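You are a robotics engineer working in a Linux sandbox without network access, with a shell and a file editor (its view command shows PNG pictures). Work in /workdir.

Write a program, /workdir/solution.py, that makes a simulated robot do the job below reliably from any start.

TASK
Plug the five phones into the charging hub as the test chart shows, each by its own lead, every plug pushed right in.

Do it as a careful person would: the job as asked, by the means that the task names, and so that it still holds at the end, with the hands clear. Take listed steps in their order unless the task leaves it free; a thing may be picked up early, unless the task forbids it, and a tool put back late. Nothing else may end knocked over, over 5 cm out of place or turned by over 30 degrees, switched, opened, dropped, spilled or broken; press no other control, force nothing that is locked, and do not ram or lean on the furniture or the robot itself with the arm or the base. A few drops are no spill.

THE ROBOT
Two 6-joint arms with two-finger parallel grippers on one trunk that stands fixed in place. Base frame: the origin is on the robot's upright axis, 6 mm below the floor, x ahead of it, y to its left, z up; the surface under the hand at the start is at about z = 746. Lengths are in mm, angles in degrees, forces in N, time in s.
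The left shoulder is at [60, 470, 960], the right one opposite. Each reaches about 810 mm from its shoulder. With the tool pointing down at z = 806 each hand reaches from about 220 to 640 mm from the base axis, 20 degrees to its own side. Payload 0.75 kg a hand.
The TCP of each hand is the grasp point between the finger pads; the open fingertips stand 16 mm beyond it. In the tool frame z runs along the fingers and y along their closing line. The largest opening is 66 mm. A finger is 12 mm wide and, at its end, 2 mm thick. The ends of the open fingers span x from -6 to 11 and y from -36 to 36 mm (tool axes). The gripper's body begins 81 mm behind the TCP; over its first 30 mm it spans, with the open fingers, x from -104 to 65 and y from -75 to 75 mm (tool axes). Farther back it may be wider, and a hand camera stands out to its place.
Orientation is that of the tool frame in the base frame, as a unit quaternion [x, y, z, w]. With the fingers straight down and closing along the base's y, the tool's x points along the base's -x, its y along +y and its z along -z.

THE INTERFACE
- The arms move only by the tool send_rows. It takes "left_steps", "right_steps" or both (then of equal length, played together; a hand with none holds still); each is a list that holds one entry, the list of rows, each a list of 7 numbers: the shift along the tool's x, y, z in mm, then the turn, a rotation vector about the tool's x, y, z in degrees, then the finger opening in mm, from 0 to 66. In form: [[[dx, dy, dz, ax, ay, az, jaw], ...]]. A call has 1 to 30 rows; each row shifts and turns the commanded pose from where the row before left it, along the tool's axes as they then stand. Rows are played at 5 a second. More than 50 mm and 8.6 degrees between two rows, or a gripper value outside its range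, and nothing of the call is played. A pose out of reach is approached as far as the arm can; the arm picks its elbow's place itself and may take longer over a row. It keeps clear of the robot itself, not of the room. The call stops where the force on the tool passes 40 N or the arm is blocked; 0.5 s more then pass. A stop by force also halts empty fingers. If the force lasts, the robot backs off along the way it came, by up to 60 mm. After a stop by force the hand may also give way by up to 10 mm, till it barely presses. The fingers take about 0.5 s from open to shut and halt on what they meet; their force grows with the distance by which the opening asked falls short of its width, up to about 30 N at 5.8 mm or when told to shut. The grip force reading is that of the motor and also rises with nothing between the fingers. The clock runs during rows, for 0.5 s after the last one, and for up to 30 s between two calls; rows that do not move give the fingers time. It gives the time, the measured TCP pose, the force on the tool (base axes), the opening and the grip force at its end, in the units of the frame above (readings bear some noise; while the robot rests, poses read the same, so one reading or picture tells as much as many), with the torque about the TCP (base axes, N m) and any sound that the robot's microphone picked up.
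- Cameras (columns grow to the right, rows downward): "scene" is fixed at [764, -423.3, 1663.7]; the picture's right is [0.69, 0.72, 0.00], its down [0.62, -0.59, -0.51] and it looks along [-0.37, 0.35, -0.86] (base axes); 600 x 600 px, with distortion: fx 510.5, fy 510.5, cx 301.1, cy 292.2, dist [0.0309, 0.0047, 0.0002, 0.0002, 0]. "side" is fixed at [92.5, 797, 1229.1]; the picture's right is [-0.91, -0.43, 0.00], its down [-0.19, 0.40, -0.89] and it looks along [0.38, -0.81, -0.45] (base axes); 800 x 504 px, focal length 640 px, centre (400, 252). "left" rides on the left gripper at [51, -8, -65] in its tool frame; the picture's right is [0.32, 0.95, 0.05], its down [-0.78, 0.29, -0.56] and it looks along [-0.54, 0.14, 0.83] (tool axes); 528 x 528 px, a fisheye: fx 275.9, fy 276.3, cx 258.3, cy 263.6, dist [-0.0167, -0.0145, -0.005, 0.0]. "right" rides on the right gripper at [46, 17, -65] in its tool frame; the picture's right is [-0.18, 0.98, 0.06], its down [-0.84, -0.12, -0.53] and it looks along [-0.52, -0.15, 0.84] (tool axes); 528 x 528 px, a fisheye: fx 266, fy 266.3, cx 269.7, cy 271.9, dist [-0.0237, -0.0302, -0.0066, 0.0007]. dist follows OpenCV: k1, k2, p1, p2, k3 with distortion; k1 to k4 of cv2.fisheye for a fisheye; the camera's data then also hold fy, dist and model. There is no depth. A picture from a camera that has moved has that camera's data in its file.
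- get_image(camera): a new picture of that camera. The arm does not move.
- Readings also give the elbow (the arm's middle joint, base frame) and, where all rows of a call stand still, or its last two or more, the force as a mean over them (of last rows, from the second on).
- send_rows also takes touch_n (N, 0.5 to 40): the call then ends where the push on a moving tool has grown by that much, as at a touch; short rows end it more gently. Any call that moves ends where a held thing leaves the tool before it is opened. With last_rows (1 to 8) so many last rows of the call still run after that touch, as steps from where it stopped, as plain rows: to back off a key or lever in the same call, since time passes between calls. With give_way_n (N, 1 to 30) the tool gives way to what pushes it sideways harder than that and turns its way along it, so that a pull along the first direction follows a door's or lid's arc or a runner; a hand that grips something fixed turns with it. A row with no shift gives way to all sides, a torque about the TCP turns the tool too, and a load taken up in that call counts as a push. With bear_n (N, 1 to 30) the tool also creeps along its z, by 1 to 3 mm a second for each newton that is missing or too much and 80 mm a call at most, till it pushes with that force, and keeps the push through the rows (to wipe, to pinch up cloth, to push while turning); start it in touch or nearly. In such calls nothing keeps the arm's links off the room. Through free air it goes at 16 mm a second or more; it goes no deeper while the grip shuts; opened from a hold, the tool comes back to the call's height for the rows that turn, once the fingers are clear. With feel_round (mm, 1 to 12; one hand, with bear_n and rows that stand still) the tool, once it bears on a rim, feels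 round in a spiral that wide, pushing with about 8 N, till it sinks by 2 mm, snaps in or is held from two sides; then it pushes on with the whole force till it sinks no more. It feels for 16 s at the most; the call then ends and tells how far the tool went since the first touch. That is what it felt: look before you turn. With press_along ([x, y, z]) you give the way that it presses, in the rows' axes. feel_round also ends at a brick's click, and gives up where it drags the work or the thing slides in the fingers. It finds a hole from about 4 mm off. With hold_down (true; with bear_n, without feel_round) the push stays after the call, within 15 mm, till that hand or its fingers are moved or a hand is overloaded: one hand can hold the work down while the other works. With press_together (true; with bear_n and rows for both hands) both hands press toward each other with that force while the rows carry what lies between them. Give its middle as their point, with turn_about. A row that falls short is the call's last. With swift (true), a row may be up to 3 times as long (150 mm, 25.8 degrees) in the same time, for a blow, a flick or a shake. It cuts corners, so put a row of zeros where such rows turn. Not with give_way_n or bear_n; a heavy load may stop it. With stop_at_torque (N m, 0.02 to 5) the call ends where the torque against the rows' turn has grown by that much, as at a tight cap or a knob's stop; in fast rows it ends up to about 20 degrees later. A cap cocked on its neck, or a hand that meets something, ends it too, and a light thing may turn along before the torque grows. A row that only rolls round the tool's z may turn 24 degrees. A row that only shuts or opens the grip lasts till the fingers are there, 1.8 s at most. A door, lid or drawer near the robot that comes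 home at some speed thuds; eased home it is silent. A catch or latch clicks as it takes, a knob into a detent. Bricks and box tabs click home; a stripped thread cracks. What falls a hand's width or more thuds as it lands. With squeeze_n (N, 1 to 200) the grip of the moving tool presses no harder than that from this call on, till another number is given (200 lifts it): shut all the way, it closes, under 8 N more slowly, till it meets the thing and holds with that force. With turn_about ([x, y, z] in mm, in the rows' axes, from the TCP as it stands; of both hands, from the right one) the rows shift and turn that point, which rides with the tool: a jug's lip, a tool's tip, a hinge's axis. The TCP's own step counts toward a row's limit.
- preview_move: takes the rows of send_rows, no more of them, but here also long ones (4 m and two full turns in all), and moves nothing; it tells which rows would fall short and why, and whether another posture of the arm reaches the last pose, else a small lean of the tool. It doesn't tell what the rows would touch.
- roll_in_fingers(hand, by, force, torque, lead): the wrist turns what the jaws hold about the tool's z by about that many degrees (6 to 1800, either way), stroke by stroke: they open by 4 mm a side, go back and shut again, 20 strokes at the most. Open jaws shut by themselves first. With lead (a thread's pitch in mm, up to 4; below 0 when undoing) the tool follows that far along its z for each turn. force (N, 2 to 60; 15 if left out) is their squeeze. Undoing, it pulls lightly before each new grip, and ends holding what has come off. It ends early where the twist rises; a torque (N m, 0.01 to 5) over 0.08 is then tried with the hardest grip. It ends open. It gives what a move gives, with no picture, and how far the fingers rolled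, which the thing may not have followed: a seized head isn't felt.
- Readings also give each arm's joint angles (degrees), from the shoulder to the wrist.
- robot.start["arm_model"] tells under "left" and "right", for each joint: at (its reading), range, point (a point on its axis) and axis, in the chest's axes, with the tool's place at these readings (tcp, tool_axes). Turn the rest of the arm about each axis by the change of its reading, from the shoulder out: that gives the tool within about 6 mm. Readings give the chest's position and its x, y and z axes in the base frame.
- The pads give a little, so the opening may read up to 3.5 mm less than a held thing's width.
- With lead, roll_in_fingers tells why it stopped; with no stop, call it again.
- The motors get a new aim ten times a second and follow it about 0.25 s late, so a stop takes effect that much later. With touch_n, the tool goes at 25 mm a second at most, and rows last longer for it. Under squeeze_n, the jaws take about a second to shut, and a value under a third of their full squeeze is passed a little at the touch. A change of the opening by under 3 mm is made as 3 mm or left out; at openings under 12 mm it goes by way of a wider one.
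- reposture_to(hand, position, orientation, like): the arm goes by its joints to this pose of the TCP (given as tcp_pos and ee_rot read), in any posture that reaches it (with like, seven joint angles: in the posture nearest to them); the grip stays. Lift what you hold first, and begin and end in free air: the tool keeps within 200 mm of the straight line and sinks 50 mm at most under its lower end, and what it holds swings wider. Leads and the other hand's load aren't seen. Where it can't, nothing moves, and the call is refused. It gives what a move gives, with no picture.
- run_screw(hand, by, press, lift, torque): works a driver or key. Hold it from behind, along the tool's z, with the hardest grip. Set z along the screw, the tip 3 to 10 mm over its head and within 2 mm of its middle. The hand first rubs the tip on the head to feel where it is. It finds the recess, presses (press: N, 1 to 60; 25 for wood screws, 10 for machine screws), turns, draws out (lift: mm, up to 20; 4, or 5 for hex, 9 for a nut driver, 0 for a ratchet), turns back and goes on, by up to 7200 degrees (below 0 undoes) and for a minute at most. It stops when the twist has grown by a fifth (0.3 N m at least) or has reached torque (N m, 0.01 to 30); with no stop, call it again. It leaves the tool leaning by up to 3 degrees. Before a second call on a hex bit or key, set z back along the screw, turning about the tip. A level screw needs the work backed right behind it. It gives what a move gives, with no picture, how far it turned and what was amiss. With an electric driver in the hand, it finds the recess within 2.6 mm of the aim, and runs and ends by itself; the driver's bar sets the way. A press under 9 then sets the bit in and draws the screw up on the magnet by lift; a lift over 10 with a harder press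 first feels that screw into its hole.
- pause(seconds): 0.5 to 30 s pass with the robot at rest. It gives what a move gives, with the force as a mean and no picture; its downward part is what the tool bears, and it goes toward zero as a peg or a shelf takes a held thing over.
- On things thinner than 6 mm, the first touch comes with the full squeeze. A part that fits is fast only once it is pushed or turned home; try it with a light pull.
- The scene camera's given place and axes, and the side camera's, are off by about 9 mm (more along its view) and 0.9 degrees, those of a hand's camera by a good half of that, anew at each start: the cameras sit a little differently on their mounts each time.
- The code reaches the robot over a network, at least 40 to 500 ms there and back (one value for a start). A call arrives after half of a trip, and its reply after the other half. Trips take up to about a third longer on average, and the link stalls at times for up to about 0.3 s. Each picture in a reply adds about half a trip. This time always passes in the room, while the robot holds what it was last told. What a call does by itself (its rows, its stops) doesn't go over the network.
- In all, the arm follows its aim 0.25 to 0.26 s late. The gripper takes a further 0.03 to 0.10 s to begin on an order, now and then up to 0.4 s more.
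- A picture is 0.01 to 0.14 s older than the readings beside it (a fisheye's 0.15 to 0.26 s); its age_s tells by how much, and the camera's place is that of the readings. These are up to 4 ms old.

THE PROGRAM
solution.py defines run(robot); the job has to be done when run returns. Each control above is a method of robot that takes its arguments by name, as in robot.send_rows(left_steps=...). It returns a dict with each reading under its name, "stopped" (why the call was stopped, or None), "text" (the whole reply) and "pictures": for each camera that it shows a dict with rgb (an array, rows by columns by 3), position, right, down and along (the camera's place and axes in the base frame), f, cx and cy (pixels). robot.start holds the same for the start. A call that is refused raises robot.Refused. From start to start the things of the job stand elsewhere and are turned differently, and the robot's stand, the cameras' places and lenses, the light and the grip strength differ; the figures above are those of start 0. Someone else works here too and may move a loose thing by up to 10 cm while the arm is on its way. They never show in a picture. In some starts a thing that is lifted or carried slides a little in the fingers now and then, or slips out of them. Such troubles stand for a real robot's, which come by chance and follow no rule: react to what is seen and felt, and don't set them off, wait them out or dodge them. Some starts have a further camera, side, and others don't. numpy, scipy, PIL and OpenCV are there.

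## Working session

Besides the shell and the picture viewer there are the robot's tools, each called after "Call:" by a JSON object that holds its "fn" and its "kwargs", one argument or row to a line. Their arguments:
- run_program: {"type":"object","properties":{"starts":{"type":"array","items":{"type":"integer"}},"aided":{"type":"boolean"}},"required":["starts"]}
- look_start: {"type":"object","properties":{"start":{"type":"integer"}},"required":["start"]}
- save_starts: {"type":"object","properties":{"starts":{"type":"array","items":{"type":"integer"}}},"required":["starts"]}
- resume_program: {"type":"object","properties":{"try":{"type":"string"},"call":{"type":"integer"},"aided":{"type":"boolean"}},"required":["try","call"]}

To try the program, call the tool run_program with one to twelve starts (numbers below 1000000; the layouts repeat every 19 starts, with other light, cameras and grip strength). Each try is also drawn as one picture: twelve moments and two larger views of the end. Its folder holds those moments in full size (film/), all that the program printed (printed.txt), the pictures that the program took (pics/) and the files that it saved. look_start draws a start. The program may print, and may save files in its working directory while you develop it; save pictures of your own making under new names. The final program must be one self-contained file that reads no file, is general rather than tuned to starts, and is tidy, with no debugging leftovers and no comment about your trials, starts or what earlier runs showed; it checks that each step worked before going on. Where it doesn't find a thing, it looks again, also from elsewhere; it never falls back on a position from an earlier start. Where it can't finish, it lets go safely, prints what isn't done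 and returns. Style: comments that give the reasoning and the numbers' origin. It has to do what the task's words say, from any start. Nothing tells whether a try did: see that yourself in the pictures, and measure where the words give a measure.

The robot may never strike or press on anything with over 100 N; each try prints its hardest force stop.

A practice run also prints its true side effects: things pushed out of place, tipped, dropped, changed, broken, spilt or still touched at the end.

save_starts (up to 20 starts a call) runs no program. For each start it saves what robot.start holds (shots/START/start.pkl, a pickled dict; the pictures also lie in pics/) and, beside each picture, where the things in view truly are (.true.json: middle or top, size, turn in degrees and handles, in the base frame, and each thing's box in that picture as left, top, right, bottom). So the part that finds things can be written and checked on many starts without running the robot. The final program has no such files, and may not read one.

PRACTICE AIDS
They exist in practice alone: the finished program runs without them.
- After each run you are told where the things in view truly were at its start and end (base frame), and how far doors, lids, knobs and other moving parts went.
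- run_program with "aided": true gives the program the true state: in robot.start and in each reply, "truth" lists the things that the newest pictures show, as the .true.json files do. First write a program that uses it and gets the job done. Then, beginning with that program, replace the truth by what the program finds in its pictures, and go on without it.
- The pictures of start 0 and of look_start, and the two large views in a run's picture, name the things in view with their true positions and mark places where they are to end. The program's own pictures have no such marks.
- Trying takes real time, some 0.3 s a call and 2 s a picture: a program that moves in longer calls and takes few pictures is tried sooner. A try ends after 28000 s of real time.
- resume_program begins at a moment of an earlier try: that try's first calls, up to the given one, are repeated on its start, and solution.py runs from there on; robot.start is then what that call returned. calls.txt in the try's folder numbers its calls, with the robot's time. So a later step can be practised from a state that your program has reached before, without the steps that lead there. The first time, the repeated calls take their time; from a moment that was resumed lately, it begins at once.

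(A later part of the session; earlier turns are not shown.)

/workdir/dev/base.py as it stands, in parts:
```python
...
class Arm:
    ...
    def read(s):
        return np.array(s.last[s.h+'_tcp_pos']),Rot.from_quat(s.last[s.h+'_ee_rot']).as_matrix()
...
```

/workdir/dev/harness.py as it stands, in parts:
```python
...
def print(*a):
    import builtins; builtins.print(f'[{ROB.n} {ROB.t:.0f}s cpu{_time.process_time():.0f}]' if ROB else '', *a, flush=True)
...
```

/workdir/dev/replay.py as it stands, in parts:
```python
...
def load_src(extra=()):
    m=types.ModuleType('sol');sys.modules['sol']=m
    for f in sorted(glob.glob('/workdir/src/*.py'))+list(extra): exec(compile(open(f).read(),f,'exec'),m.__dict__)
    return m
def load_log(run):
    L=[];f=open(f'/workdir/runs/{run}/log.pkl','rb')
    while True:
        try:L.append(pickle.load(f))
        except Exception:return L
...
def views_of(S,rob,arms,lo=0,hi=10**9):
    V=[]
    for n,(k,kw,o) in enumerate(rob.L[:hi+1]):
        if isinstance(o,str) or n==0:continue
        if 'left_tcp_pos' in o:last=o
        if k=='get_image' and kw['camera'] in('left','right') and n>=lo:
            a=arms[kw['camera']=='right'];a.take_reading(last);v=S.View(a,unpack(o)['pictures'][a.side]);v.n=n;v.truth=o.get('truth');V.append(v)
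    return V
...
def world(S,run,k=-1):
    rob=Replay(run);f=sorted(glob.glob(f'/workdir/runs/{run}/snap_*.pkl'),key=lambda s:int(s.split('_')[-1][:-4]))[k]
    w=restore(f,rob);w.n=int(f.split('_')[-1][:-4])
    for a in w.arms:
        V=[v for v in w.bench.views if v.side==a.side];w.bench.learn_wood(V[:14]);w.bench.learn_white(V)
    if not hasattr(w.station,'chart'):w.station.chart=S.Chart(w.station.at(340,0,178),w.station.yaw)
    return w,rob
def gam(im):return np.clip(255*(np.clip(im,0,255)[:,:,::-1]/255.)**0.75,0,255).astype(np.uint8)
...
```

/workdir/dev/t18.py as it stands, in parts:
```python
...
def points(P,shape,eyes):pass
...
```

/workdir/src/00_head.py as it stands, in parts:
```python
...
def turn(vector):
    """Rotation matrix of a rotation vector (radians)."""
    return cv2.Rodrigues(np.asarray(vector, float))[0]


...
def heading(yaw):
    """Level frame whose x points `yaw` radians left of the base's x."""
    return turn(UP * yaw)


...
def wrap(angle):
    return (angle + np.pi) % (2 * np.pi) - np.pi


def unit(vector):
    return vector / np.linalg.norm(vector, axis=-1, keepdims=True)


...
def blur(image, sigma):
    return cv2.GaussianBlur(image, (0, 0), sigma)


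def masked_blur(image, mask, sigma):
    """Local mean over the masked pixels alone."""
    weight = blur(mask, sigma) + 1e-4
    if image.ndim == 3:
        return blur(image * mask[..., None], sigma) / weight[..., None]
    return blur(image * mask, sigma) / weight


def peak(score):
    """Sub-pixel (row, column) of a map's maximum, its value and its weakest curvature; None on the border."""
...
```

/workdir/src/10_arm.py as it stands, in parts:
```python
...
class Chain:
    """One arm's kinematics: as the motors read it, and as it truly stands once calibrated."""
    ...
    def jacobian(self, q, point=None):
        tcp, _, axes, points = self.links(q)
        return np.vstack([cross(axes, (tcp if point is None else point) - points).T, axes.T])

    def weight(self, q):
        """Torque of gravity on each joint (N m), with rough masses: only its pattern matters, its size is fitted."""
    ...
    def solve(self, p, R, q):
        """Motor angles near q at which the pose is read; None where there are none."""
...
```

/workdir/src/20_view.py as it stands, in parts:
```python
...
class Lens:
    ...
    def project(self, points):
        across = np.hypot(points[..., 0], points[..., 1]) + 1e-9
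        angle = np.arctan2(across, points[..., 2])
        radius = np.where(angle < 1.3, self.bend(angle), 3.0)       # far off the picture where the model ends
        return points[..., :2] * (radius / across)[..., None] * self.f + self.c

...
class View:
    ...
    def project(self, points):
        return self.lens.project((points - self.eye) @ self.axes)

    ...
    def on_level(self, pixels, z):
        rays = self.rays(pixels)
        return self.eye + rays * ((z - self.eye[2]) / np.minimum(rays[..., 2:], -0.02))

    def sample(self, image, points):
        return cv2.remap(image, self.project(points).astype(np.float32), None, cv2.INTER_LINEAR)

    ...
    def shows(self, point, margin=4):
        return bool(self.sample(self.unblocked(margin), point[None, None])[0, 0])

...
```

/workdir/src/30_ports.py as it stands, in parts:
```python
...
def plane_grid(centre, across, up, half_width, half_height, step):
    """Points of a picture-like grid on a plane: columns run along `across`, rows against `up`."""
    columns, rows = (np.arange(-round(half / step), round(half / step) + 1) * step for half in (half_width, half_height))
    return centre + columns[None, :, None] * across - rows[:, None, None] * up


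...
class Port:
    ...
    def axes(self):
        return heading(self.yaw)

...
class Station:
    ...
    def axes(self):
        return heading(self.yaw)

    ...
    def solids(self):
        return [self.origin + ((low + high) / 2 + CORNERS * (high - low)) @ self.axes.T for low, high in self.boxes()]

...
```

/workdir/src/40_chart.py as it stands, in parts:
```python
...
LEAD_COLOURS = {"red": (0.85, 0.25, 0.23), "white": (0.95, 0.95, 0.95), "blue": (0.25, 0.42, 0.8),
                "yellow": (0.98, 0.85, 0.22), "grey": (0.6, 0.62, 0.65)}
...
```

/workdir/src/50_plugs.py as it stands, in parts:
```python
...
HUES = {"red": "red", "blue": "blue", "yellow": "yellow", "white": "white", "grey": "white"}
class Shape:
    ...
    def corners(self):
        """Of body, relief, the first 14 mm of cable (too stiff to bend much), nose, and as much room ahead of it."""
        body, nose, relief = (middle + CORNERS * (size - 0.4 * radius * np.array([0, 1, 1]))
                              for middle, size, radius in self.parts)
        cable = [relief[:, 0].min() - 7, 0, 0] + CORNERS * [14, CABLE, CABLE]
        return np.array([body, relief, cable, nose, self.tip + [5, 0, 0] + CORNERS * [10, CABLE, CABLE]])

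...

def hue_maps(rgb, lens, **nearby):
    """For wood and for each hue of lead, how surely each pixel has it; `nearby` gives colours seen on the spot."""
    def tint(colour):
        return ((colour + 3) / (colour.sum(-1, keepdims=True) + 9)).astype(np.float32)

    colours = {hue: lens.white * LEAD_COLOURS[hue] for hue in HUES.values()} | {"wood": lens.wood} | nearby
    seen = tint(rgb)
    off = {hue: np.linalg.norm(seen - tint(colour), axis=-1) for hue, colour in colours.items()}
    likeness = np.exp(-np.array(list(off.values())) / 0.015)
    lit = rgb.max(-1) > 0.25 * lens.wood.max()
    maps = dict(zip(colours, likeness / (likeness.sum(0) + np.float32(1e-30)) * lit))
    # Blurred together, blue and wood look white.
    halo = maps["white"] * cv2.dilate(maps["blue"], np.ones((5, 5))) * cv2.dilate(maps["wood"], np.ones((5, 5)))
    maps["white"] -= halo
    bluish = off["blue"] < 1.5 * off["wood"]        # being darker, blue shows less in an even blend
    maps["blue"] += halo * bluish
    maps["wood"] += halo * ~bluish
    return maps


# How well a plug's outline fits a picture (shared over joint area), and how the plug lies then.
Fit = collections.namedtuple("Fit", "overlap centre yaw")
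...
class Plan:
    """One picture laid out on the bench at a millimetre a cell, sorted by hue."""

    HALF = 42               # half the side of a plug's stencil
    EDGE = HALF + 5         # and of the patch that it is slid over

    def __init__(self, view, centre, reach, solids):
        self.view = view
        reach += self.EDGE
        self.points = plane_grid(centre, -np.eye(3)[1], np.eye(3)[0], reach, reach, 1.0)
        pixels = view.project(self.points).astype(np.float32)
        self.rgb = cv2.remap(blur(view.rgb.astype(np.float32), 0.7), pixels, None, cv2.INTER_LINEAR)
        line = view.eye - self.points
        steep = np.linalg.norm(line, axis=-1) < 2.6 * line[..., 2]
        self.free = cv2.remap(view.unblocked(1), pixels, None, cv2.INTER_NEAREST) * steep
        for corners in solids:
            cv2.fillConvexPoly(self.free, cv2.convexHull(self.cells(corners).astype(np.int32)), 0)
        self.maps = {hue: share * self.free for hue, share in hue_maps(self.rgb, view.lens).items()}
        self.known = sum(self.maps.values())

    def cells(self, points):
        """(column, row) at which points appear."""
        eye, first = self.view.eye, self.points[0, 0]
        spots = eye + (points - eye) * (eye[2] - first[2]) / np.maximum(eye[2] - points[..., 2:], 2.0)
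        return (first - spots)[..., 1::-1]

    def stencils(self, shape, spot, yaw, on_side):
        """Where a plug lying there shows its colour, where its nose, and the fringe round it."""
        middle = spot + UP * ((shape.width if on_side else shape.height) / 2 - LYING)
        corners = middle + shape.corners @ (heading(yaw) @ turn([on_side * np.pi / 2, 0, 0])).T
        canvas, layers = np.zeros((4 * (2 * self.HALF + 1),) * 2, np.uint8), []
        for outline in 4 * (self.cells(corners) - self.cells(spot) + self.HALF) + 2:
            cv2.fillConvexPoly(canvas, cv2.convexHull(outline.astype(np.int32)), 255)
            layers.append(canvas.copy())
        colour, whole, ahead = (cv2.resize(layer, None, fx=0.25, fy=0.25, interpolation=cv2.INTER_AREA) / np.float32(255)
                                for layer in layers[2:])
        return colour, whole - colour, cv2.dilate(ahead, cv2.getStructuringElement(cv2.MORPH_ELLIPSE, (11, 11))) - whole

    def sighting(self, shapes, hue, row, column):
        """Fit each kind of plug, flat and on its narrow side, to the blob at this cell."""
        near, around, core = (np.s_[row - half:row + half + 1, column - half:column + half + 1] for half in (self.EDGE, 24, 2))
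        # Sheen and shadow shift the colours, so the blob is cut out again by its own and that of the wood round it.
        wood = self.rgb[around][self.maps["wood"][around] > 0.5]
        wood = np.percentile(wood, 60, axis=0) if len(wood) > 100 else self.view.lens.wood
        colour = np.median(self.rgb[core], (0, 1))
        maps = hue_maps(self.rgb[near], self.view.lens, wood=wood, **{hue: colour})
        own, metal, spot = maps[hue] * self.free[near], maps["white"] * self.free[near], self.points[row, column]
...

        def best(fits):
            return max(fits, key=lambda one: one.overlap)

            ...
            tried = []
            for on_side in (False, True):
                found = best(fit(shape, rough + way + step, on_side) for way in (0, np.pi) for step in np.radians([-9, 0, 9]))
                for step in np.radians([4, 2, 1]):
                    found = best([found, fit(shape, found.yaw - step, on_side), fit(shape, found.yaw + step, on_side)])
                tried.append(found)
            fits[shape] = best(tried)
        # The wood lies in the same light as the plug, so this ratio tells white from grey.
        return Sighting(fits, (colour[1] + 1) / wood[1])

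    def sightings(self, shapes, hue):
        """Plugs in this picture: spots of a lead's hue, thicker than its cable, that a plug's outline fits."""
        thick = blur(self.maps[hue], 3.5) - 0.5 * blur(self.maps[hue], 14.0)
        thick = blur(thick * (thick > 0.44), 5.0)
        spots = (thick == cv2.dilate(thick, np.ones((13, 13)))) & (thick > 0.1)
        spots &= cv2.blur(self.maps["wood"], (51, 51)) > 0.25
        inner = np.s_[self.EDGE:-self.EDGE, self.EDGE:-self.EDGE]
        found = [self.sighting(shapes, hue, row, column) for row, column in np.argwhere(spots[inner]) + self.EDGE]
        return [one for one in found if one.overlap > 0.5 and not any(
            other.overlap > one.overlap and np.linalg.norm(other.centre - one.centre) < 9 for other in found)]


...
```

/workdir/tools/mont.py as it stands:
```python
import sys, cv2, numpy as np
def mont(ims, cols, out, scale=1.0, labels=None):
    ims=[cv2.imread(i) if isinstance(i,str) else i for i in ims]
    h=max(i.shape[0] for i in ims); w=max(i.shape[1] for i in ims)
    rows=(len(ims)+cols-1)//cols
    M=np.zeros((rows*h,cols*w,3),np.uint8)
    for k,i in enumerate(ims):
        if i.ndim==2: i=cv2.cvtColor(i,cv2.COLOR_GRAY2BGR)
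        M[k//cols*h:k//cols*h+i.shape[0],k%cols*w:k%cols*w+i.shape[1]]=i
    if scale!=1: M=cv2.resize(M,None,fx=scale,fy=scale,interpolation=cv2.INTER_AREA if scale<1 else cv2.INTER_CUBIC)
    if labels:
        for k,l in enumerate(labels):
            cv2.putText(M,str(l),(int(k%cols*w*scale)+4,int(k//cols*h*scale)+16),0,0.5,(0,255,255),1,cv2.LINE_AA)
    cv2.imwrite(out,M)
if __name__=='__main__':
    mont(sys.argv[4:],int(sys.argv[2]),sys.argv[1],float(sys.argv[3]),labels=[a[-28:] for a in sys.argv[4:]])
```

```bash
cd /workdir/dev && cat > t31.py <<'EOF'
from replay import *
from scipy.spatial.transform import Rotation as Ro
S=load_src()
E=lambda w:S.turn(np.radians(w))
def qr(w,d):return Ro.from_quat(Ro.from_rotvec(np.radians(w)).as_quat().round(d)).as_matrix()
H={'1,2':lambda w:E(np.round(w,2)),'1,3':lambda w:E(np.round(w,3)),'rad4':lambda w:S.turn(np.radians(w).round(4)),'rad3':lambda w:S.turn(np.radians(w).round(3)),'q4':lambda w:qr(w,4)}
tot={k:[] for k in H}
for run in sys.argv[1:]:
  L=load_log(run)
  for side in('left','right'):
    ch=S.Chain(L[0][2],side)
    for name,f in H.items():
        out=[];p=None
        for n,(k,kw,o) in enumerate(L):
            if isinstance(o,str):continue
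            if k=='reposture_to' and kw['hand']==side: p=np.array(kw['position']);R=Ro.from_quat(kw['orientation']).as_matrix()
            if k=='send_rows' and side+'_steps' in kw:
                for r in kw[side+'_steps'][0]:
                    p,R=p+R@np.round(r[:3],1),R@f(r[3:6])
                if o['stopped'] or side+'_mean force' not in o:continue
                q=np.radians(o[side+'_joint angles'])[S.JOINTS]
                if o[side+'_tcp_pos'][2]<800: continue
                od=ch.solve(p,R,q)
                J=ch.jacobian(q);J[:3]/=1000;tau=np.r_[o[side+'_mean force'],o[side+'_torque']]@J
                if od is not None and abs(q[4])>.5: out.append(np.r_[np.degrees(od-q),ch.weight(q),tau])
        out=np.array(out);sd=[];K=[]
        for j in range(6):
            A=np.c_[np.ones(len(out)),out[:,6+j],out[:,12+j]];x=np.linalg.lstsq(A,out[:,j],rcond=None)[0];sd.append(np.median(abs(out[:,j]-A@x))*1.48);K.append(-57.3/x[2])
        tot[name].append(sd)
    print(run,side,len(out),*[f'{k} {np.mean(tot[k][-1]):.3f}' for k in H],np.round(K))
for k in H:print(k,np.mean(tot[k],0)*10)
EOF
python3 t31.py 022_start{19,20,22,24,25,26}
```

```text
022_start19 left 37 1,2 0.319 1,3 0.366 rad4 0.352 rad3 1.745 q4 0.386 [  116.   -45.   165.   382. -1266.    12.]
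022_start19 right 30 1,2 0.284 1,3 0.243 rad4 0.238 rad3 0.900 q4 0.282 [   72.   512. 17729.   112.   403.    14.]
022_start20 left 105 1,2 0.234 1,3 0.249 rad4 0.277 rad3 0.860 q4 0.341 [ 211.  -48.  131.   52. -318.   13.]
022_start20 right 74 1,2 0.239 1,3 0.226 rad4 0.234 rad3 0.479 q4 0.240 [  72.  -65.  121.  126. -324.   19.]
022_start22 left 57 1,2 0.200 1,3 0.218 rad4 0.236 rad3 0.368 q4 0.216 [  323.  -104.   169.   118. -1316.    10.]
022_start22 right 39 1,2 0.388 1,3 0.353 rad4 0.358 rad3 0.626 q4 0.359 [-1011.  -142.   143.    62.  -208.     8.]
022_start24 left 63 1,2 0.272 1,3 0.285 rad4 0.269 rad3 0.566 q4 0.297 [ 105.  -63.  225.  389. 6436.   10.]
022_start24 right 46 1,2 0.374 1,3 0.347 rad4 0.350 rad3 0.994 q4 0.426 [1317.  -53.  115.   21. -431.    8.]
022_start25 left 14 1,2 0.182 1,3 0.210 rad4 0.236 rad3 0.926 q4 0.287 [ 259.  -56.  151. -878. -547.   27.]
022_start25 right 21 1,2 0.249 1,3 0.231 rad4 0.299 rad3 0.415 q4 0.221 [  124.  -176.   209. -2843.  -960.     8.]
022_start26 left 28 1,2 0.240 1,3 0.283 rad4 0.306 rad3 0.623 q4 0.279 [   86.  3506.   996.    68. -1370.    39.]
022_start26 right 19 1,2 0.391 1,3 0.412 rad4 0.379 rad3 0.650 q4 0.393 [ 177. -110.  204. -123. -350.   10.]
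1,2 [2.03 4.26 4.17 1.56 2.7  2.14]
1,3 [1.99 4.43 3.82 1.75 2.76 2.37]
rad4 [1.95 4.43 4.04 1.78 2.89 2.59]
rad3 [ 2.49  9.15 14.13  4.63 10.59  4.77]
q4 [2.06 4.49 4.64 1.92 3.13 2.39]
```

```bash
cd /workdir/dev && cat pics.py && cat t14.py && grep -n "LEAD_COLOURS" -A3 ../src/40_chart.py | head -12 && python3 pics.py 3 1 0 022_start20 178 182 022_start22 202 022_start24 407 022_start19 208 248
```

```text
# usage: pics.py cols scale crop run n n n run n n ...
from replay import *
cols,sc,crop=int(sys.argv[1]),float(sys.argv[2]),int(sys.argv[3])
ims=[];lab=[]
for a in sys.argv[4:]:
    if 'start' in a:L=load_log(a);run=a;continue
    ns=[int(a)] if '-' not in a else [n for n in range(int(a.split('-')[0]),min(len(L),int(a.split('-')[1])+1)) if L[n][0]=='get_image']
    for n in ns:
        k,kw,o=L[n];p=unpack(o)['pictures'][kw['camera']];im=p['rgb'][:,:,::-1].copy()
        if kw['camera'] in('left','right'):
            im=cv2.rotate(im,cv2.ROTATE_180);im=im[264-crop:264+crop,264-crop:264+crop]
        ims.append(np.clip(255*(im/255.)**0.75,0,255).astype(np.uint8));lab.append(f'{run.replace("start","")}:{n}')
mont(ims,cols,'/workdir/v/a.png',sc,lab)
# plug detection against the truth
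from replay import *
import time
S=load_src();ims=[];lab=[]
for run in sys.argv[1:]:
    w,rob=world(S,run,0);st=w.station;V=views_of(S,rob,w.arms,w.n+1)[:120:2]
    shapes=[S.Shape(st.hub),S.Shape(st.phones)]
    T={t['name']:t for t in rob.start['truth'] if 'plug' in t['name']}
    R={};t0=time.time();bad=[]
    for i,v in enumerate(w.bench.views[:28:2]+V):
        T.update({t['name']:t for t in getattr(v,'truth',None) or [] if 'plug' in t['name']})
        seated=[p.centre-p.axes[:,0]*13+(S.CORNERS*[50,24,14])@p.axes.T for p in st.hub+st.phones]
        pl=S.Plan(v,np.r_[(v.eye+v.axes[:,2]*170)[:2],w.bench.z+4],150,st.solids()+seated)
        for hue in ['red','blue','yellow','white']:
          for f in pl.sightings(shapes,hue):
            n=min([n for n in T if S.HUES[n.split()[1]]==hue],key=lambda n:np.linalg.norm((T[n]['centre']-f.centre)[:2]),default=None)
            if n is None:continue
            k=n.split()[0]=='slim';own,riv=f.fits[shapes[k]],f.fits[shapes[1-k]]
            dy=np.degrees(S.wrap(own.yaw-np.radians(T[n]['yaw']+90)))
            if np.linalg.norm((T[n]['centre']-f.centre)[:2])<20:R.setdefault(n+' side'*own.on_side,[]).append([own.overlap,own.overlap-riv.overlap,abs(dy)>25])
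            else:bad.append((round(f.overlap,2),hue,getattr(v,'n',-i),f.centre[:2].round().tolist()))
    print(run,round((time.time()-t0)/i,2))
    for k in sorted(R,key=str):a=np.array(R[k]);print(' ',k,len(a),'fit',np.percentile(a[:,0],[0,50,100]),'margin',np.percentile(a[:,1],[0,50]),int(a[:,2].sum()) or '')
    print(len(bad),sorted(bad)[::-1][:4])
4:LEAD_COLOURS = {"red": (0.85, 0.25, 0.23), "white": (0.95, 0.95, 0.95), "blue": (0.25, 0.42, 0.8),
5-                "yellow": (0.98, 0.85, 0.22), "grey": (0.6, 0.62, 0.65)}
6-PHONE_COLOURS = {"black": (0.2, 0.2, 0.22), "pink": (0.95, 0.55, 0.72), "purple": (0.5, 0.3, 0.72),
7-                 "green": (0.22, 0.65, 0.32), "orange": (0.98, 0.52, 0.15)}
--
51:    leads = name_colours([rgb[i + 5:i + 10, j - 42:j - 18].mean((0, 1)) for i, j in icons], LEAD_COLOURS)
52-    phones = name_colours([rgb[i - 16:i + 1, j - 12:j + 13].mean((0, 1)) for i, j in icons], PHONE_COLOURS)
53-    if not (leads and phones):
54-        return NoneTraceback (most recent call last):
  File "/workdir/dev/pics.py", line 13, in <module>
    mont(ims,cols,'/workdir/v/a.png',sc,lab)
    ~~~~^^^^^^^^^^^^^^^^^^^^^^^^^^^^^^^^^^^^
  File "/workdir/tools/mont.py", line 13, in mont
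    cv2.putText(M,str(l),(int(k%cols*w*scale)+4,int(k//cols*h*scale)+16),0,0.5,(0,255,255),1,cv2.LINE_AA)
    ~~~~~~~~~~~^^^^^^^^^^^^^^^^^^^^^^^^^^^^^^^^^^^^^^^^^^^^^^^^^^^^^^^^^^^^^^^^^^^^^^^^^^^^^^^^^^^^^^^^^^
cv2.error: OpenCV(4.12.0) :-1: error: (-5:Bad argument) in function 'putText'
> Overload resolution failed:
>  - Layout of the output array img is incompatible with cv::Mat
>  - Expected Ptr<cv::UMat> for argument 'img'
```

```bash
cd /workdir/dev && python3 pics.py 3 1 264 022_start20 178 182 022_start22 202 022_start24 407 022_start19 208 248
```

```text
(no output)
```

View /workdir/v/a.png

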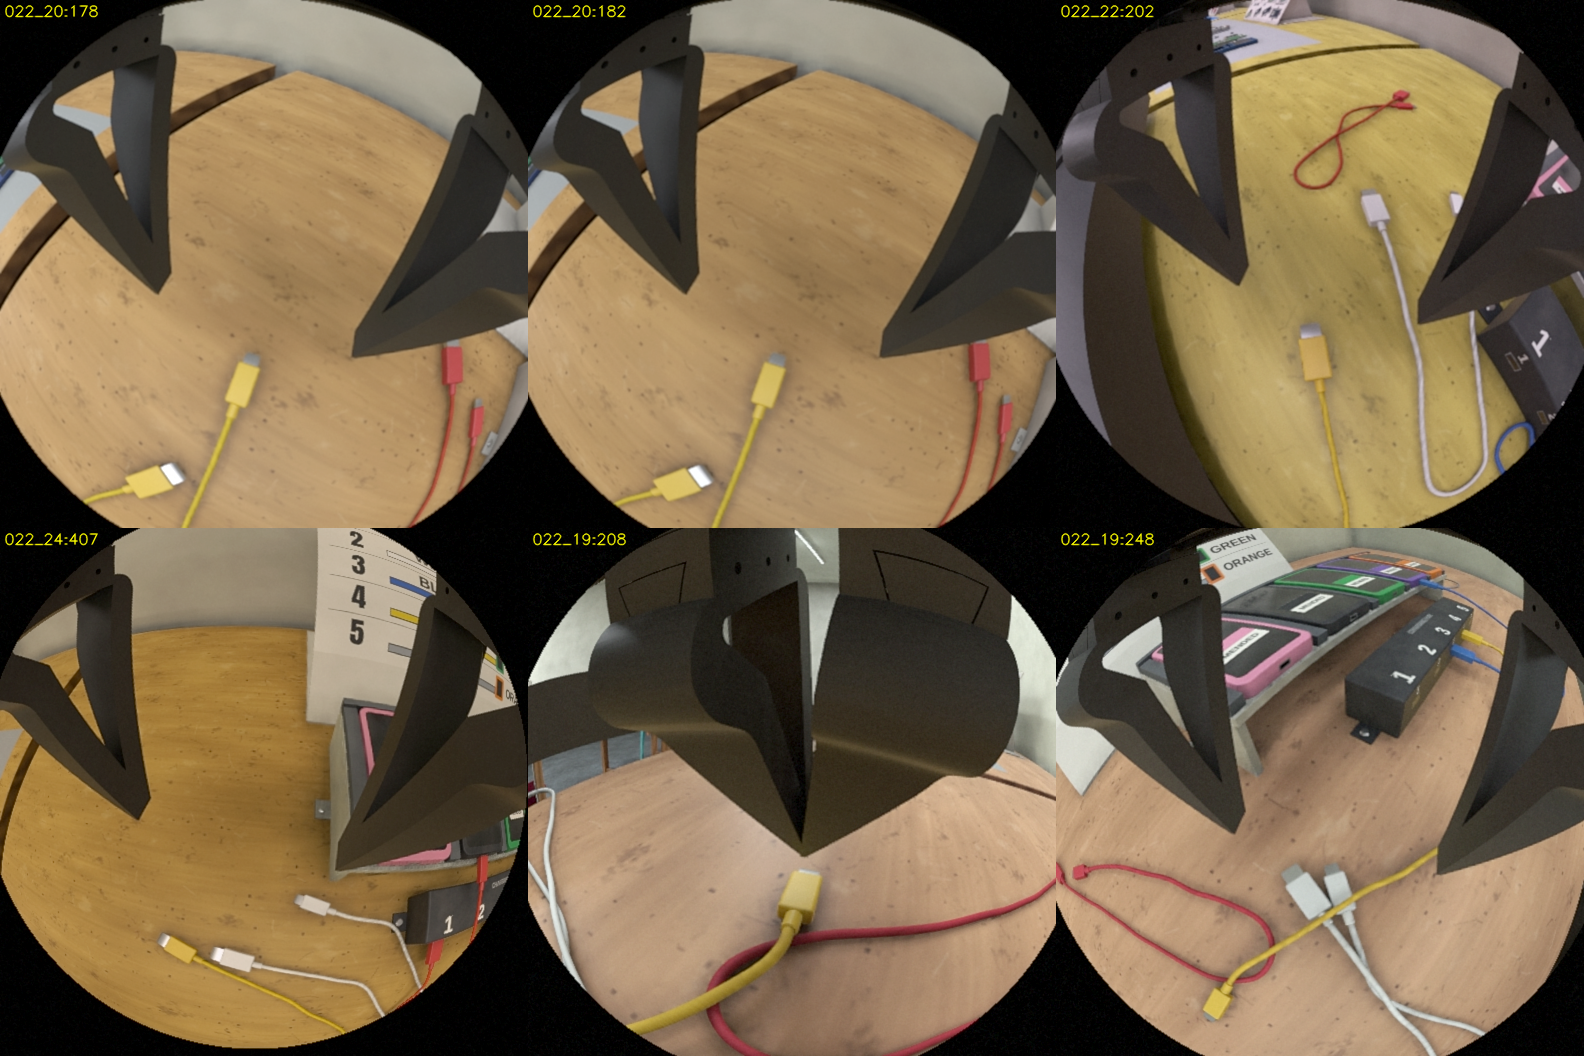

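```bash
cd /workdir/dev && ls ../runs | tr '\n' ' ' && cat > t33.py <<'EOF'
from replay import *
S=load_src()
def tint(c):return (c+3)/(c.sum(-1,keepdims=True)+9)
for run in sys.argv[1:]:
    w,rob=world(S,run,0)
    for side in(0,1):
      R=[]
      for pl in w.plugs:
        if pl.colour!='yellow' or pl.centre is None:continue
        for v in w.bench.views:
            if v.side!=w.arms[side].side:continue
            l=v.eye-pl.centre
            if np.linalg.norm(l)>1.6*l[2] or not v.shows(pl.centre,12):continue
            rgb=v.rgb.astype(np.float32);c=np.median(v.sample(rgb,S.plane_grid(pl.centre+S.UP*3,*S.heading(pl.yaw).T[:2],6,2,1.)),(0,1))
            a=v.sample(rgb,S.plane_grid(pl.centre,*np.eye(3)[:2],25,25,1.)).reshape(-1,3);wd=np.median(a[a.sum(1)>120],0)
            Y=v.lens.white*S.LEAD_COLOURS['yellow'];seg=np.array([tint(Y+t*v.lens.white) for t in np.arange(-.2,.8,.02)])
            d=np.linalg.norm(seg-tint(c),axis=1)
            R.append([np.log(c.sum()/wd.sum()),np.linalg.norm(tint(c)-tint(wd)),d.min(),-.2+.02*d.argmin(),np.linalg.norm(seg-tint(wd),axis=1)[:35].min(),np.linalg.norm(tint(wd)-tint(v.lens.wood))])
      if R:R=np.array(R);print(run,side,len(R),*[f'{k} {R[:,i].min():.3f}..{R[:,i].max():.3f}' for i,k in enumerate(['exc','c-w','c-seg','t','w-seg','w-w'])])
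EOF
python3 t33.py 021_start{19,21,23,29} 022_start{20,22,24,25,26}
```

```text
002_start0 003_start2 003_start3 003_start5 004_start0 004_start3 005_start0 005_start3 006_start0 007_start1 007_start7 008_start7 009_start7 010_start7 011_start7 012_start7 013_start7 014_start7 015_start7 016_start7 017_start7 018_start4 018_start6 018_start8 019_start10 019_start2 020_start10 021_start19 021_start21 021_start23 021_start29 022_start19 022_start20 022_start22 022_start24 022_start25 022_start26 023_start19 023_start25 024_start25 Traceback (most recent call last):
  File "/workdir/dev/t33.py", line 5, in <module>
    w,rob=world(S,run,0)
          ~~~~~^^^^^^^^^
  File "/workdir/dev/replay.py", line 49, in world
    rob=Replay(run);f=sorted(glob.glob(f'/workdir/runs/{run}/snap_*.pkl'),key=lambda s:int(s.split('_')[-1][:-4]))[k]
                      ~~~~~~~~~~~~~~~~~~~~~~~~~~~~~~~~~~~~~~~~~~~~~~~~~~~~~~~~~~~~~~~~~~~~~~~~~~~~~~~~~~~~~~~~~~~~^^^
IndexError: list index out of range
```

```bash
cd /workdir/dev && python3 t33.py 021_start{21,23,29} 022_start{19,20,22,24,25,26}; nproc; free -g | head -2; df -h /workdir | tail -1
```

```text
021_start21 0 16 exc 0.109..0.165 c-w 0.065..0.129 c-seg 0.023..0.026 t -0.040..0.240 w-seg 0.029..0.043 w-w 0.002..0.021
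021_start23 0 14 exc 0.087..0.249 c-w 0.134..0.227 c-seg 0.002..0.008 t -0.140..-0.020 w-seg 0.030..0.065 w-w 0.014..0.068
2
               total        used        free      shared  buff/cache   available
Mem:               3           0           2           0           1           3
/dev/vda        252G   15G   67G  19% /Traceback (most recent call last):
  File "/workdir/dev/t33.py", line 5, in <module>
    w,rob=world(S,run,0)
          ~~~~~^^^^^^^^^
  File "/workdir/dev/replay.py", line 49, in world
    rob=Replay(run);f=sorted(glob.glob(f'/workdir/runs/{run}/snap_*.pkl'),key=lambda s:int(s.split('_')[-1][:-4]))[k]
                      ~~~~~~~~~~~~~~~~~~~~~~~~~~~~~~~~~~~~~~~~~~~~~~~~~~~~~~~~~~~~~~~~~~~~~~~~~~~~~~~~~~~~~~~~~~~~^^^
IndexError: list index out of range
```

```bash
cd /workdir/dev && python3 t33.py 022_start{19,20,22,24,25,26}; python3 t33.py 019_start{2,10} 018_start{4,6,8} 2>&1 | tail -6
```

```text
022_start19 0 16 exc 0.060..0.218 c-w 0.081..0.138 c-seg 0.016..0.021 t 0.040..0.320 w-seg 0.056..0.072 w-w 0.004..0.029
022_start20 0 17 exc 0.245..0.345 c-w 0.054..0.089 c-seg 0.009..0.012 t 0.060..0.320 w-seg 0.043..0.050 w-w 0.002..0.032
022_start22 0 11 exc 0.100..0.150 c-w 0.040..0.079 c-seg 0.012..0.016 t -0.020..0.240 w-seg 0.000..0.002 w-w 0.001..0.027
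022_start24 0 15 exc 0.275..0.330 c-w 0.058..0.076 c-seg 0.007..0.011 t -0.100..-0.040 w-seg 0.039..0.046 w-w 0.019..0.031
022_start26 0 15 exc 0.141..0.242 c-w 0.069..0.092 c-seg 0.005..0.009 t -0.080..-0.040 w-seg 0.025..0.033 w-w 0.050..0.086
019_start10 0 5 exc 0.065..0.076 c-w 0.060..0.097 c-seg 0.016..0.019 t 0.140..0.380 w-seg 0.046..0.053 w-w 0.009..0.021
Traceback (most recent call last):
  File "/workdir/dev/t33.py", line 8, in <module>
    for pl in w.plugs:
              ^^^^^^^
AttributeError: 'Workshop' object has no attribute 'plugs'
```

```bash
cd /workdir/dev && cat > t33.py <<'EOF'
from replay import *
S=load_src()
def tint(c):return (c+3)/(c.sum(-1,keepdims=True)+9)
for run in sys.argv[1:]:
    w,rob=world(S,run,0)
    for side in(0,1):
      R=[]
      for pl in w.plugs:
        if pl.colour!='yellow' or pl.centre is None:continue
        for v in w.bench.views:
            if v.side!=w.arms[side].side:continue
            l=v.eye-pl.centre
            if np.linalg.norm(l)>1.6*l[2] or not v.shows(pl.centre,12):continue
            rgb=S.blur(v.rgb.astype(np.float32),.7);c=np.median(v.sample(rgb,S.plane_grid(pl.centre+S.UP*3,*S.heading(pl.yaw).T[:2],6,2,1.)),(0,1))
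            a=v.sample(rgb,S.plane_grid(pl.centre,*np.eye(3)[:2],25,25,1.)).reshape(-1,3);a=a[a.sum(1)>120];wd=np.median(a,0)
            Y=v.lens.white*S.LEAD_COLOURS['yellow'];r=[]
            for t in(0,.1,.2):
                d=S.unit(tint(Y+t*v.lens.white)-tint(wd));r.append((tint(c)-tint(wd))@d)
            r.append(1.48*np.median(abs((tint(a)-tint(wd))@d)));r.append(np.median(np.linalg.norm(tint(a)-tint(wd),axis=1)))
            r.append(np.percentile(np.log(a.sum(1)/wd.sum()),65))
            R.append(r)
      if R:R=np.array(R);print(run,side,len(R),*[f'{k} {R[:,i].min():.3f}..{R[:,i].max():.3f}' for i,k in enumerate(['0','.1','.2','noise','n2','b65'])])
EOF
python3 t33.py 021_start{21,23} 022_start{19,20,22,24,26} 019_start10
```

```text
021_start21 0 16 0 0.064..0.126 .1 0.063..0.123 .2 0.061..0.116 noise 0.012..0.036 n2 0.009..0.026 b65 0.031..0.065
021_start23 0 14 0 0.134..0.227 .1 0.134..0.226 .2 0.131..0.224 noise 0.013..0.083 n2 0.009..0.062 b65 0.028..0.115
022_start19 0 16 0 0.080..0.138 .1 0.081..0.136 .2 0.081..0.132 noise 0.009..0.037 n2 0.008..0.028 b65 0.029..0.061
022_start20 0 17 0 0.052..0.089 .1 0.053..0.088 .2 0.054..0.081 noise 0.009..0.022 n2 0.007..0.019 b65 0.027..0.096
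022_start22 0 11 0 0.037..0.078 .1 0.037..0.078 .2 0.037..0.078 noise 0.009..0.026 n2 0.007..0.018 b65 0.030..0.045
022_start24 0 15 0 0.053..0.066 .1 0.020..0.042 .2 -0.008..0.010 noise 0.008..0.014 n2 0.014..0.033 b65 0.040..0.090
022_start26 0 15 0 0.060..0.090 .1 0.013..0.082 .2 -0.018..0.039 noise 0.009..0.065 n2 0.041..0.069 b65 0.076..0.117
019_start10 0 5 0 0.060..0.095 .1 0.060..0.094 .2 0.060..0.093 noise 0.024..0.028 n2 0.018..0.021 b65 0.042..0.054
```

```bash
cd /workdir/dev && cat > t34.py <<'EOF'
from replay import *
S=load_src()
def tint(c):return (c+3)/(c.sum(-1,keepdims=True)+9)
ims=[];lab=[]
for a in sys.argv[1:]:
    run,n=a.split(':');n=int(n);w,rob=world(S,run,0);v=views_of(S,rob,w.arms,n,n)[0]
    pl=S.Plan(v,np.r_[(v.eye+v.axes[:,2]*100)[:2],w.bench.z+4],80,w.station.solids())
    mask=(pl.maps['wood']+pl.maps['yellow'])>.5
    ch=np.indices(mask.shape).sum(0)%2*255
    wd=cv2.medianBlur(np.where(mask[...,None],pl.rgb+.5,ch[...,None]).astype(np.uint8),61).astype(np.float32)
    d=S.unit(tint(v.lens.white*S.LEAD_COLOURS['yellow'])-tint(v.lens.wood))
    s=(tint(pl.rgb)-tint(wd))@d;e=np.log((pl.rgb[...,:2].sum(-1)+9)/(wd[...,:2].sum(-1)+9))
    g=lambda x:cv2.cvtColor(np.clip(x,0,255).astype(np.uint8),cv2.COLOR_GRAY2BGR)
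    ims+=[gam(pl.rgb),g((80+s*2000)*mask),g((80+e*500)*mask)];lab+=[a,'tint','exc']
mont(ims,6,'/workdir/v/a.png',1,lab)
EOF
python3 t34.py 022_start20:178 022_start22:202 022_start24:407 022_start19:208 022_start26:218 022_start19:248
```

```text
(no output)
```

View /workdir/v/a.png

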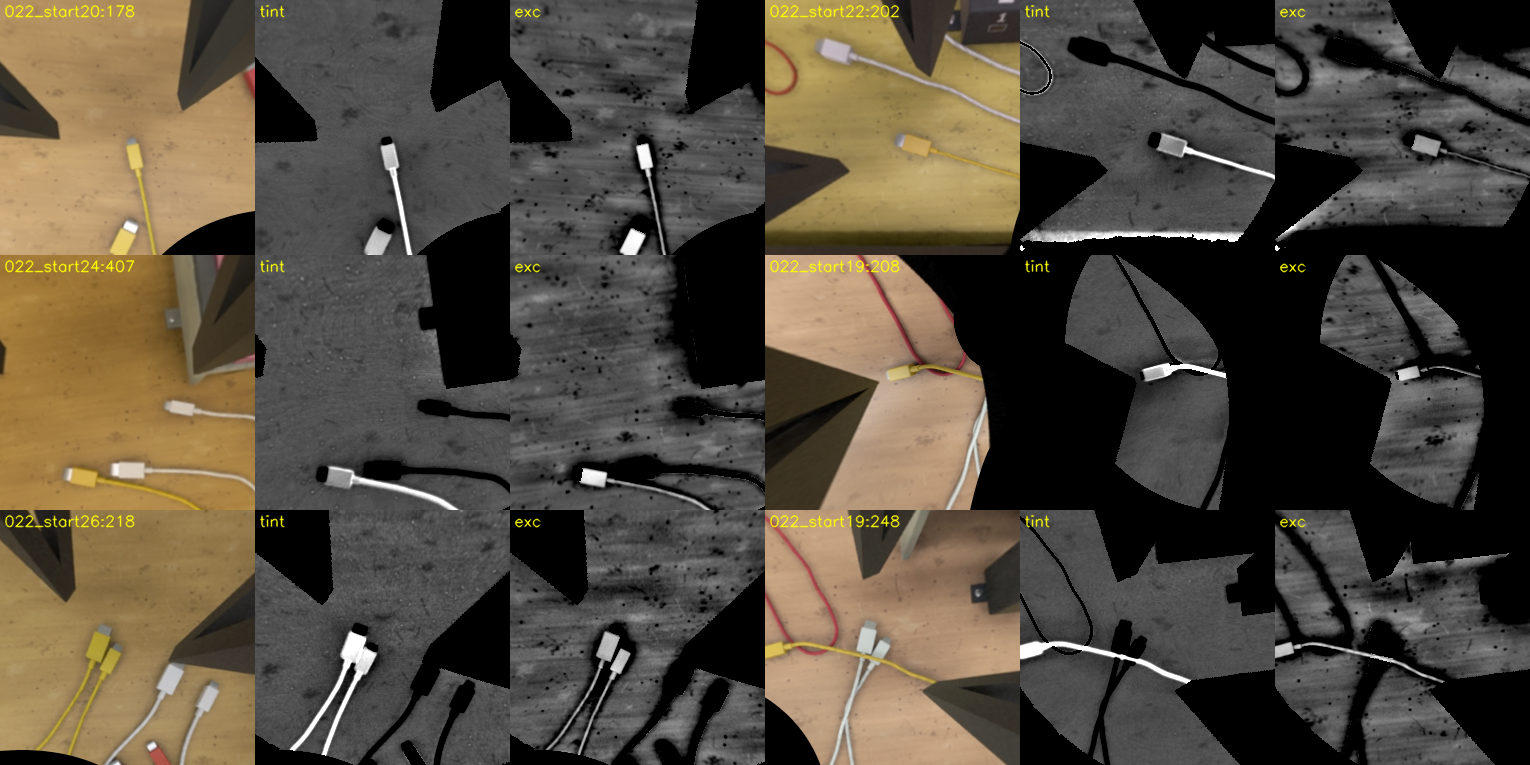

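```bash
cd /workdir && cp -r src src_022 && python3 - <<'EOF'
import re
s=open('src/50_plugs.py').read()
a=s.index('def hue_maps'); b=s.index('# How well a plug')
s=s[:a]+'''def tint(rgb):
    return ((rgb + 3) / (rgb.sum(-1, keepdims=True) + 9)).astype(np.float32)


def hue_maps(rgb, lens, wood=None, **own):
    """For wood and each hue of lead, how surely each pixel has it; colours seen on the spot may be given."""
    tints = {hue: tint(lens.white * LEAD_COLOURS[hue]) for hue in HUES.values()}
    tints["wood"] = tint(lens.wood if wood is None else wood)
    if wood is not None:        # sheen washes yellow out till it is only a little yellower than the wood beside it
        tints["yellow"] = tints["wood"] + 0.05 * unit(tints["yellow"] - tint(lens.wood))
    tints |= {hue: tint(colour) for hue, colour in own.items()}
    seen = tint(rgb)
    off = {hue: np.linalg.norm(seen - wanted, axis=-1) for hue, wanted in tints.items()}
    likeness = special.softmax(-np.array(list(off.values())) / 0.008, axis=0)
    maps = dict(zip(tints, likeness * (rgb.max(-1) > 0.25 * lens.wood.max())))
    # Blurred together, blue and wood look white.
    halo = maps["white"] * cv2.dilate(maps["blue"], np.ones((5, 5))) * cv2.dilate(maps["wood"], np.ones((5, 5)))
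    maps["white"] -= halo
    bluish = off["blue"] < 1.5 * off["wood"]        # being darker, blue shows less in an even blend
    maps["blue"] += halo * bluish
    maps["wood"] += halo * ~bluish
    return maps


def local_wood(rgb, lens, free):
    """The wood's median colour round each pixel. Other things are chequered black and white, which cancels out."""
    maps = hue_maps(rgb, lens)
    wooden = (maps["wood"] + maps["yellow"]) * free > 0.5
    chequer = np.indices(wooden.shape).sum(0) % 2 * 255
    median = cv2.medianBlur(np.where(wooden[..., None], rgb.round(), chequer[..., None]).astype(np.uint8), 71)
    return np.where(cv2.blur(wooden.astype(np.float32), (71, 71))[..., None] > 0.1, median, lens.wood).astype(np.float32)


'''+s[b:]
s=s.replace('''    HALF = 42               # half the side of a plug's stencil
    EDGE = HALF + 5         # and of the patch that it is slid over
''','''    HALF, SLIDE = 42, 8     # half the side of a plug's stencil, and how far it is slid about
    EDGE = HALF + SLIDE
''')
s=s.replace('''        self.maps = {hue: share * self.free for hue, share in hue_maps(self.rgb, view.lens).items()}
        self.known = sum(self.maps.values())
''','''        self.wood = local_wood(self.rgb, view.lens, self.free)
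        self.maps = {hue: share * self.free for hue, share in hue_maps(self.rgb, view.lens, self.wood).items()}
        self.known = sum(self.maps.values())
        # Between two plugs that touch, their rounded edges leave a dark line.
        light = self.rgb.sum(-1)
        self.seams = light < 0.86 * cv2.morphologyEx(light, cv2.MORPH_CLOSE, disc(3))
''')
a=s.index('    def sighting(self'); b=s.index('        def best(fits)')
s=s[:a]+'''    def sighting(self, shapes, hue, core, neighbours):
        """Fit each kind of plug, flat and on its narrow side, to the blob with this core."""
        row, column = np.argwhere(core).mean(0).round().astype(int)
        near = np.s_[row - self.EDGE:row + self.EDGE + 1, column - self.EDGE:column + self.EDGE + 1]
        # Sheen and shadow shift the colours, so the blob is cut out again by its own.
        colour, spot, free = np.median(self.rgb[core], 0), self.points[row, column], self.free[near]
        maps = hue_maps(self.rgb[near], self.view.lens, self.wood[near], **{hue: colour})
        own, metal = maps[hue] * free * (1 - 0.7 * neighbours[near].astype(np.float32)), maps["white"] * free
        # Another lead may lie over the plug, and what is hidden may be more of the same thing: both count half.
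        within = own + (sum(maps.values()) - maps["wood"] - maps[hue]) * free / 2
        beyond = own + (1 - self.known[near]) / 2

        def fit(shape, yaw, on_side):
            body, nose, fringe = self.stencils(shape, spot, yaw, on_side)
            hit, tipped, spilt = (cv2.matchTemplate(image, stencil, cv2.TM_CCORR) for image, stencil in (
                (within, body), (metal, nose), (beyond, fringe if hue == "white" else fringe + nose)))
            place, overlap, _ = peak((hit + tipped / 2) / (body.sum() + nose.sum() / 2 + spilt)) or (np.zeros(2), 0.0, 0.0)
            return Fit(overlap - 0.03 * on_side, spot - np.r_[place - self.SLIDE, 0], wrap(yaw))       # flat is likelier

'''+s[b:]
s=s.replace("(colour[1] + 1) / wood[1])","(colour[1] + 1) / self.wood[row, column, 1])")
s=s.replace("cv2.dilate(ahead, cv2.getStructuringElement(cv2.MORPH_ELLIPSE, (11, 11)))","cv2.dilate(ahead, disc(5))")
a=s.index('        thick = blur(self.maps'); b=s.index('        return [one for one in found if')
s=s[:a]+'''        thick = cv2.erode(((blur(self.maps[hue], 1.0) > 0.5) & ~self.seams).astype(np.uint8), disc(4))
        _, cores, sizes, middles = cv2.connectedComponentsWithStats(thick)
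        on_wood = np.pad(cv2.blur(self.maps["wood"], (51, 51))[self.EDGE:-self.EDGE, self.EDGE:-self.EDGE], self.EDGE)
        likely = [k for k, (column, row) in enumerate(middles[1:].round().astype(int), 1)
                  if 8 < sizes[k, cv2.CC_STAT_AREA] < 800 and on_wood[row, column] > 0.25]
        found = [self.sighting(shapes, hue, cores == k, cv2.dilate(thick * np.isin(cores, likely) * (cores != k), disc(4)))
                 for k in likely]
'''+s[b:]
open('src/50_plugs.py','w').write(s)
s=open('src/00_head.py').read()
s=s.replace('''def masked_blur(''','''def disc(radius):
    return (np.hypot(*np.indices((2 * radius + 1,) * 2) - radius) < radius + 0.4).astype(np.uint8)


def masked_blur(''')
open('src/00_head.py','w').write(s)
EOF
grep -n "hue_maps\|special\." src/*.py | cut -c1-140; cd dev; cat > t35.py <<'EOF'
# draw sightings: t35.py run:n ...
from replay import *
import time
S=load_src();ims=[];lab=[];last=None
for a in sys.argv[1:]:
    run,n=a.split(':');n=int(n)
    if run!=last:w,rob=world(S,run,0);last=run
    v=views_of(S,rob,w.arms,n,n)[0];t0=time.time()
    c=v.on_level(v.project((v.eye+v.tool@[-.26,0,1])[None]),w.bench.z+4)[0]
    pl=S.Plan(v,c,80,w.station.solids());im=cv2.resize(gam(pl.rgb),None,fx=2,fy=2,interpolation=cv2.INTER_CUBIC);o=[]
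    for hue in['red','blue','yellow','white']:
        for s in pl.sightings(w.shapes,hue):
            sh=max(s.fits,key=lambda k:s.fits[k].overlap);f=s.fits[sh]
            for part in(0,3):cv2.polylines(im,[cv2.convexHull((pl.cells(f.centre+sh.corners[part]@S.heading(f.yaw).T)*2+1).astype(np.int32))],True,(0,255,0) if sh.kind=='wide' else(255,0,255))
            o.append(hue[0]+'%.2f/%.2f'%tuple(f.overlap for f in s.fits.values()))
    print(a,*o,round(time.time()-t0,1));ims.append(im[70:-70,70:-70].copy());lab.append(a)
mont(ims,4,'/workdir/v/a.png',1,lab)
EOF
python3 t35.py 022_start20:178 022_start22:202 022_start24:407  022_start26:218 022_start26:220 022_start19:208 022_start19:248 022_start19:252
```

```text
src/30_ports.py:20:    x, y = (special.ndtr((t + s / 2) / w) - special.ndtr((t - s / 2) / w) for t, s, w in zip((x, y), size, sigma))
src/50_plugs.py:62:def hue_maps(rgb, lens, wood=None, **own):
src/50_plugs.py:71:    likeness = special.softmax(-np.array(list(off.values())) / 0.008, axis=0)
src/50_plugs.py:84:    maps = hue_maps(rgb, lens)
src/50_plugs.py:121:        self.maps = {hue: share * self.free for hue, share in hue_maps(self.rgb, view.lens, self.wood).items()}
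src/50_plugs.py:151:        maps = hue_maps(self.rgb[near], self.view.lens, self.wood[near], **{hue: colour})
src/50_plugs.py:238:        fitting = cv2.remap(hue_maps(rgb, view.lens)[hue], top, None, cv2.INTER_LINEAR)[0]
src/70_job.py:317:        maps = hue_maps(blur(view.rgb.astype(np.float32), 0.7), view.lens)
022_start20:178 y0.72/0.83 w0.51/0.57 0.3
022_start22:202 y0.80/0.57 0.2
022_start24:407 y0.77/0.64 w0.75/0.84 w0.87/0.64 0.4
022_start26:218 y0.83/0.66 y0.67/0.74 w0.70/0.59 0.5
022_start26:220 y0.76/0.63 y0.67/0.73 0.3
022_start19:208 y0.60/0.72 0.2
022_start19:248 w0.76/0.61 w0.61/0.65 0.3
022_start19:252 w0.57/0.62 0.2
```

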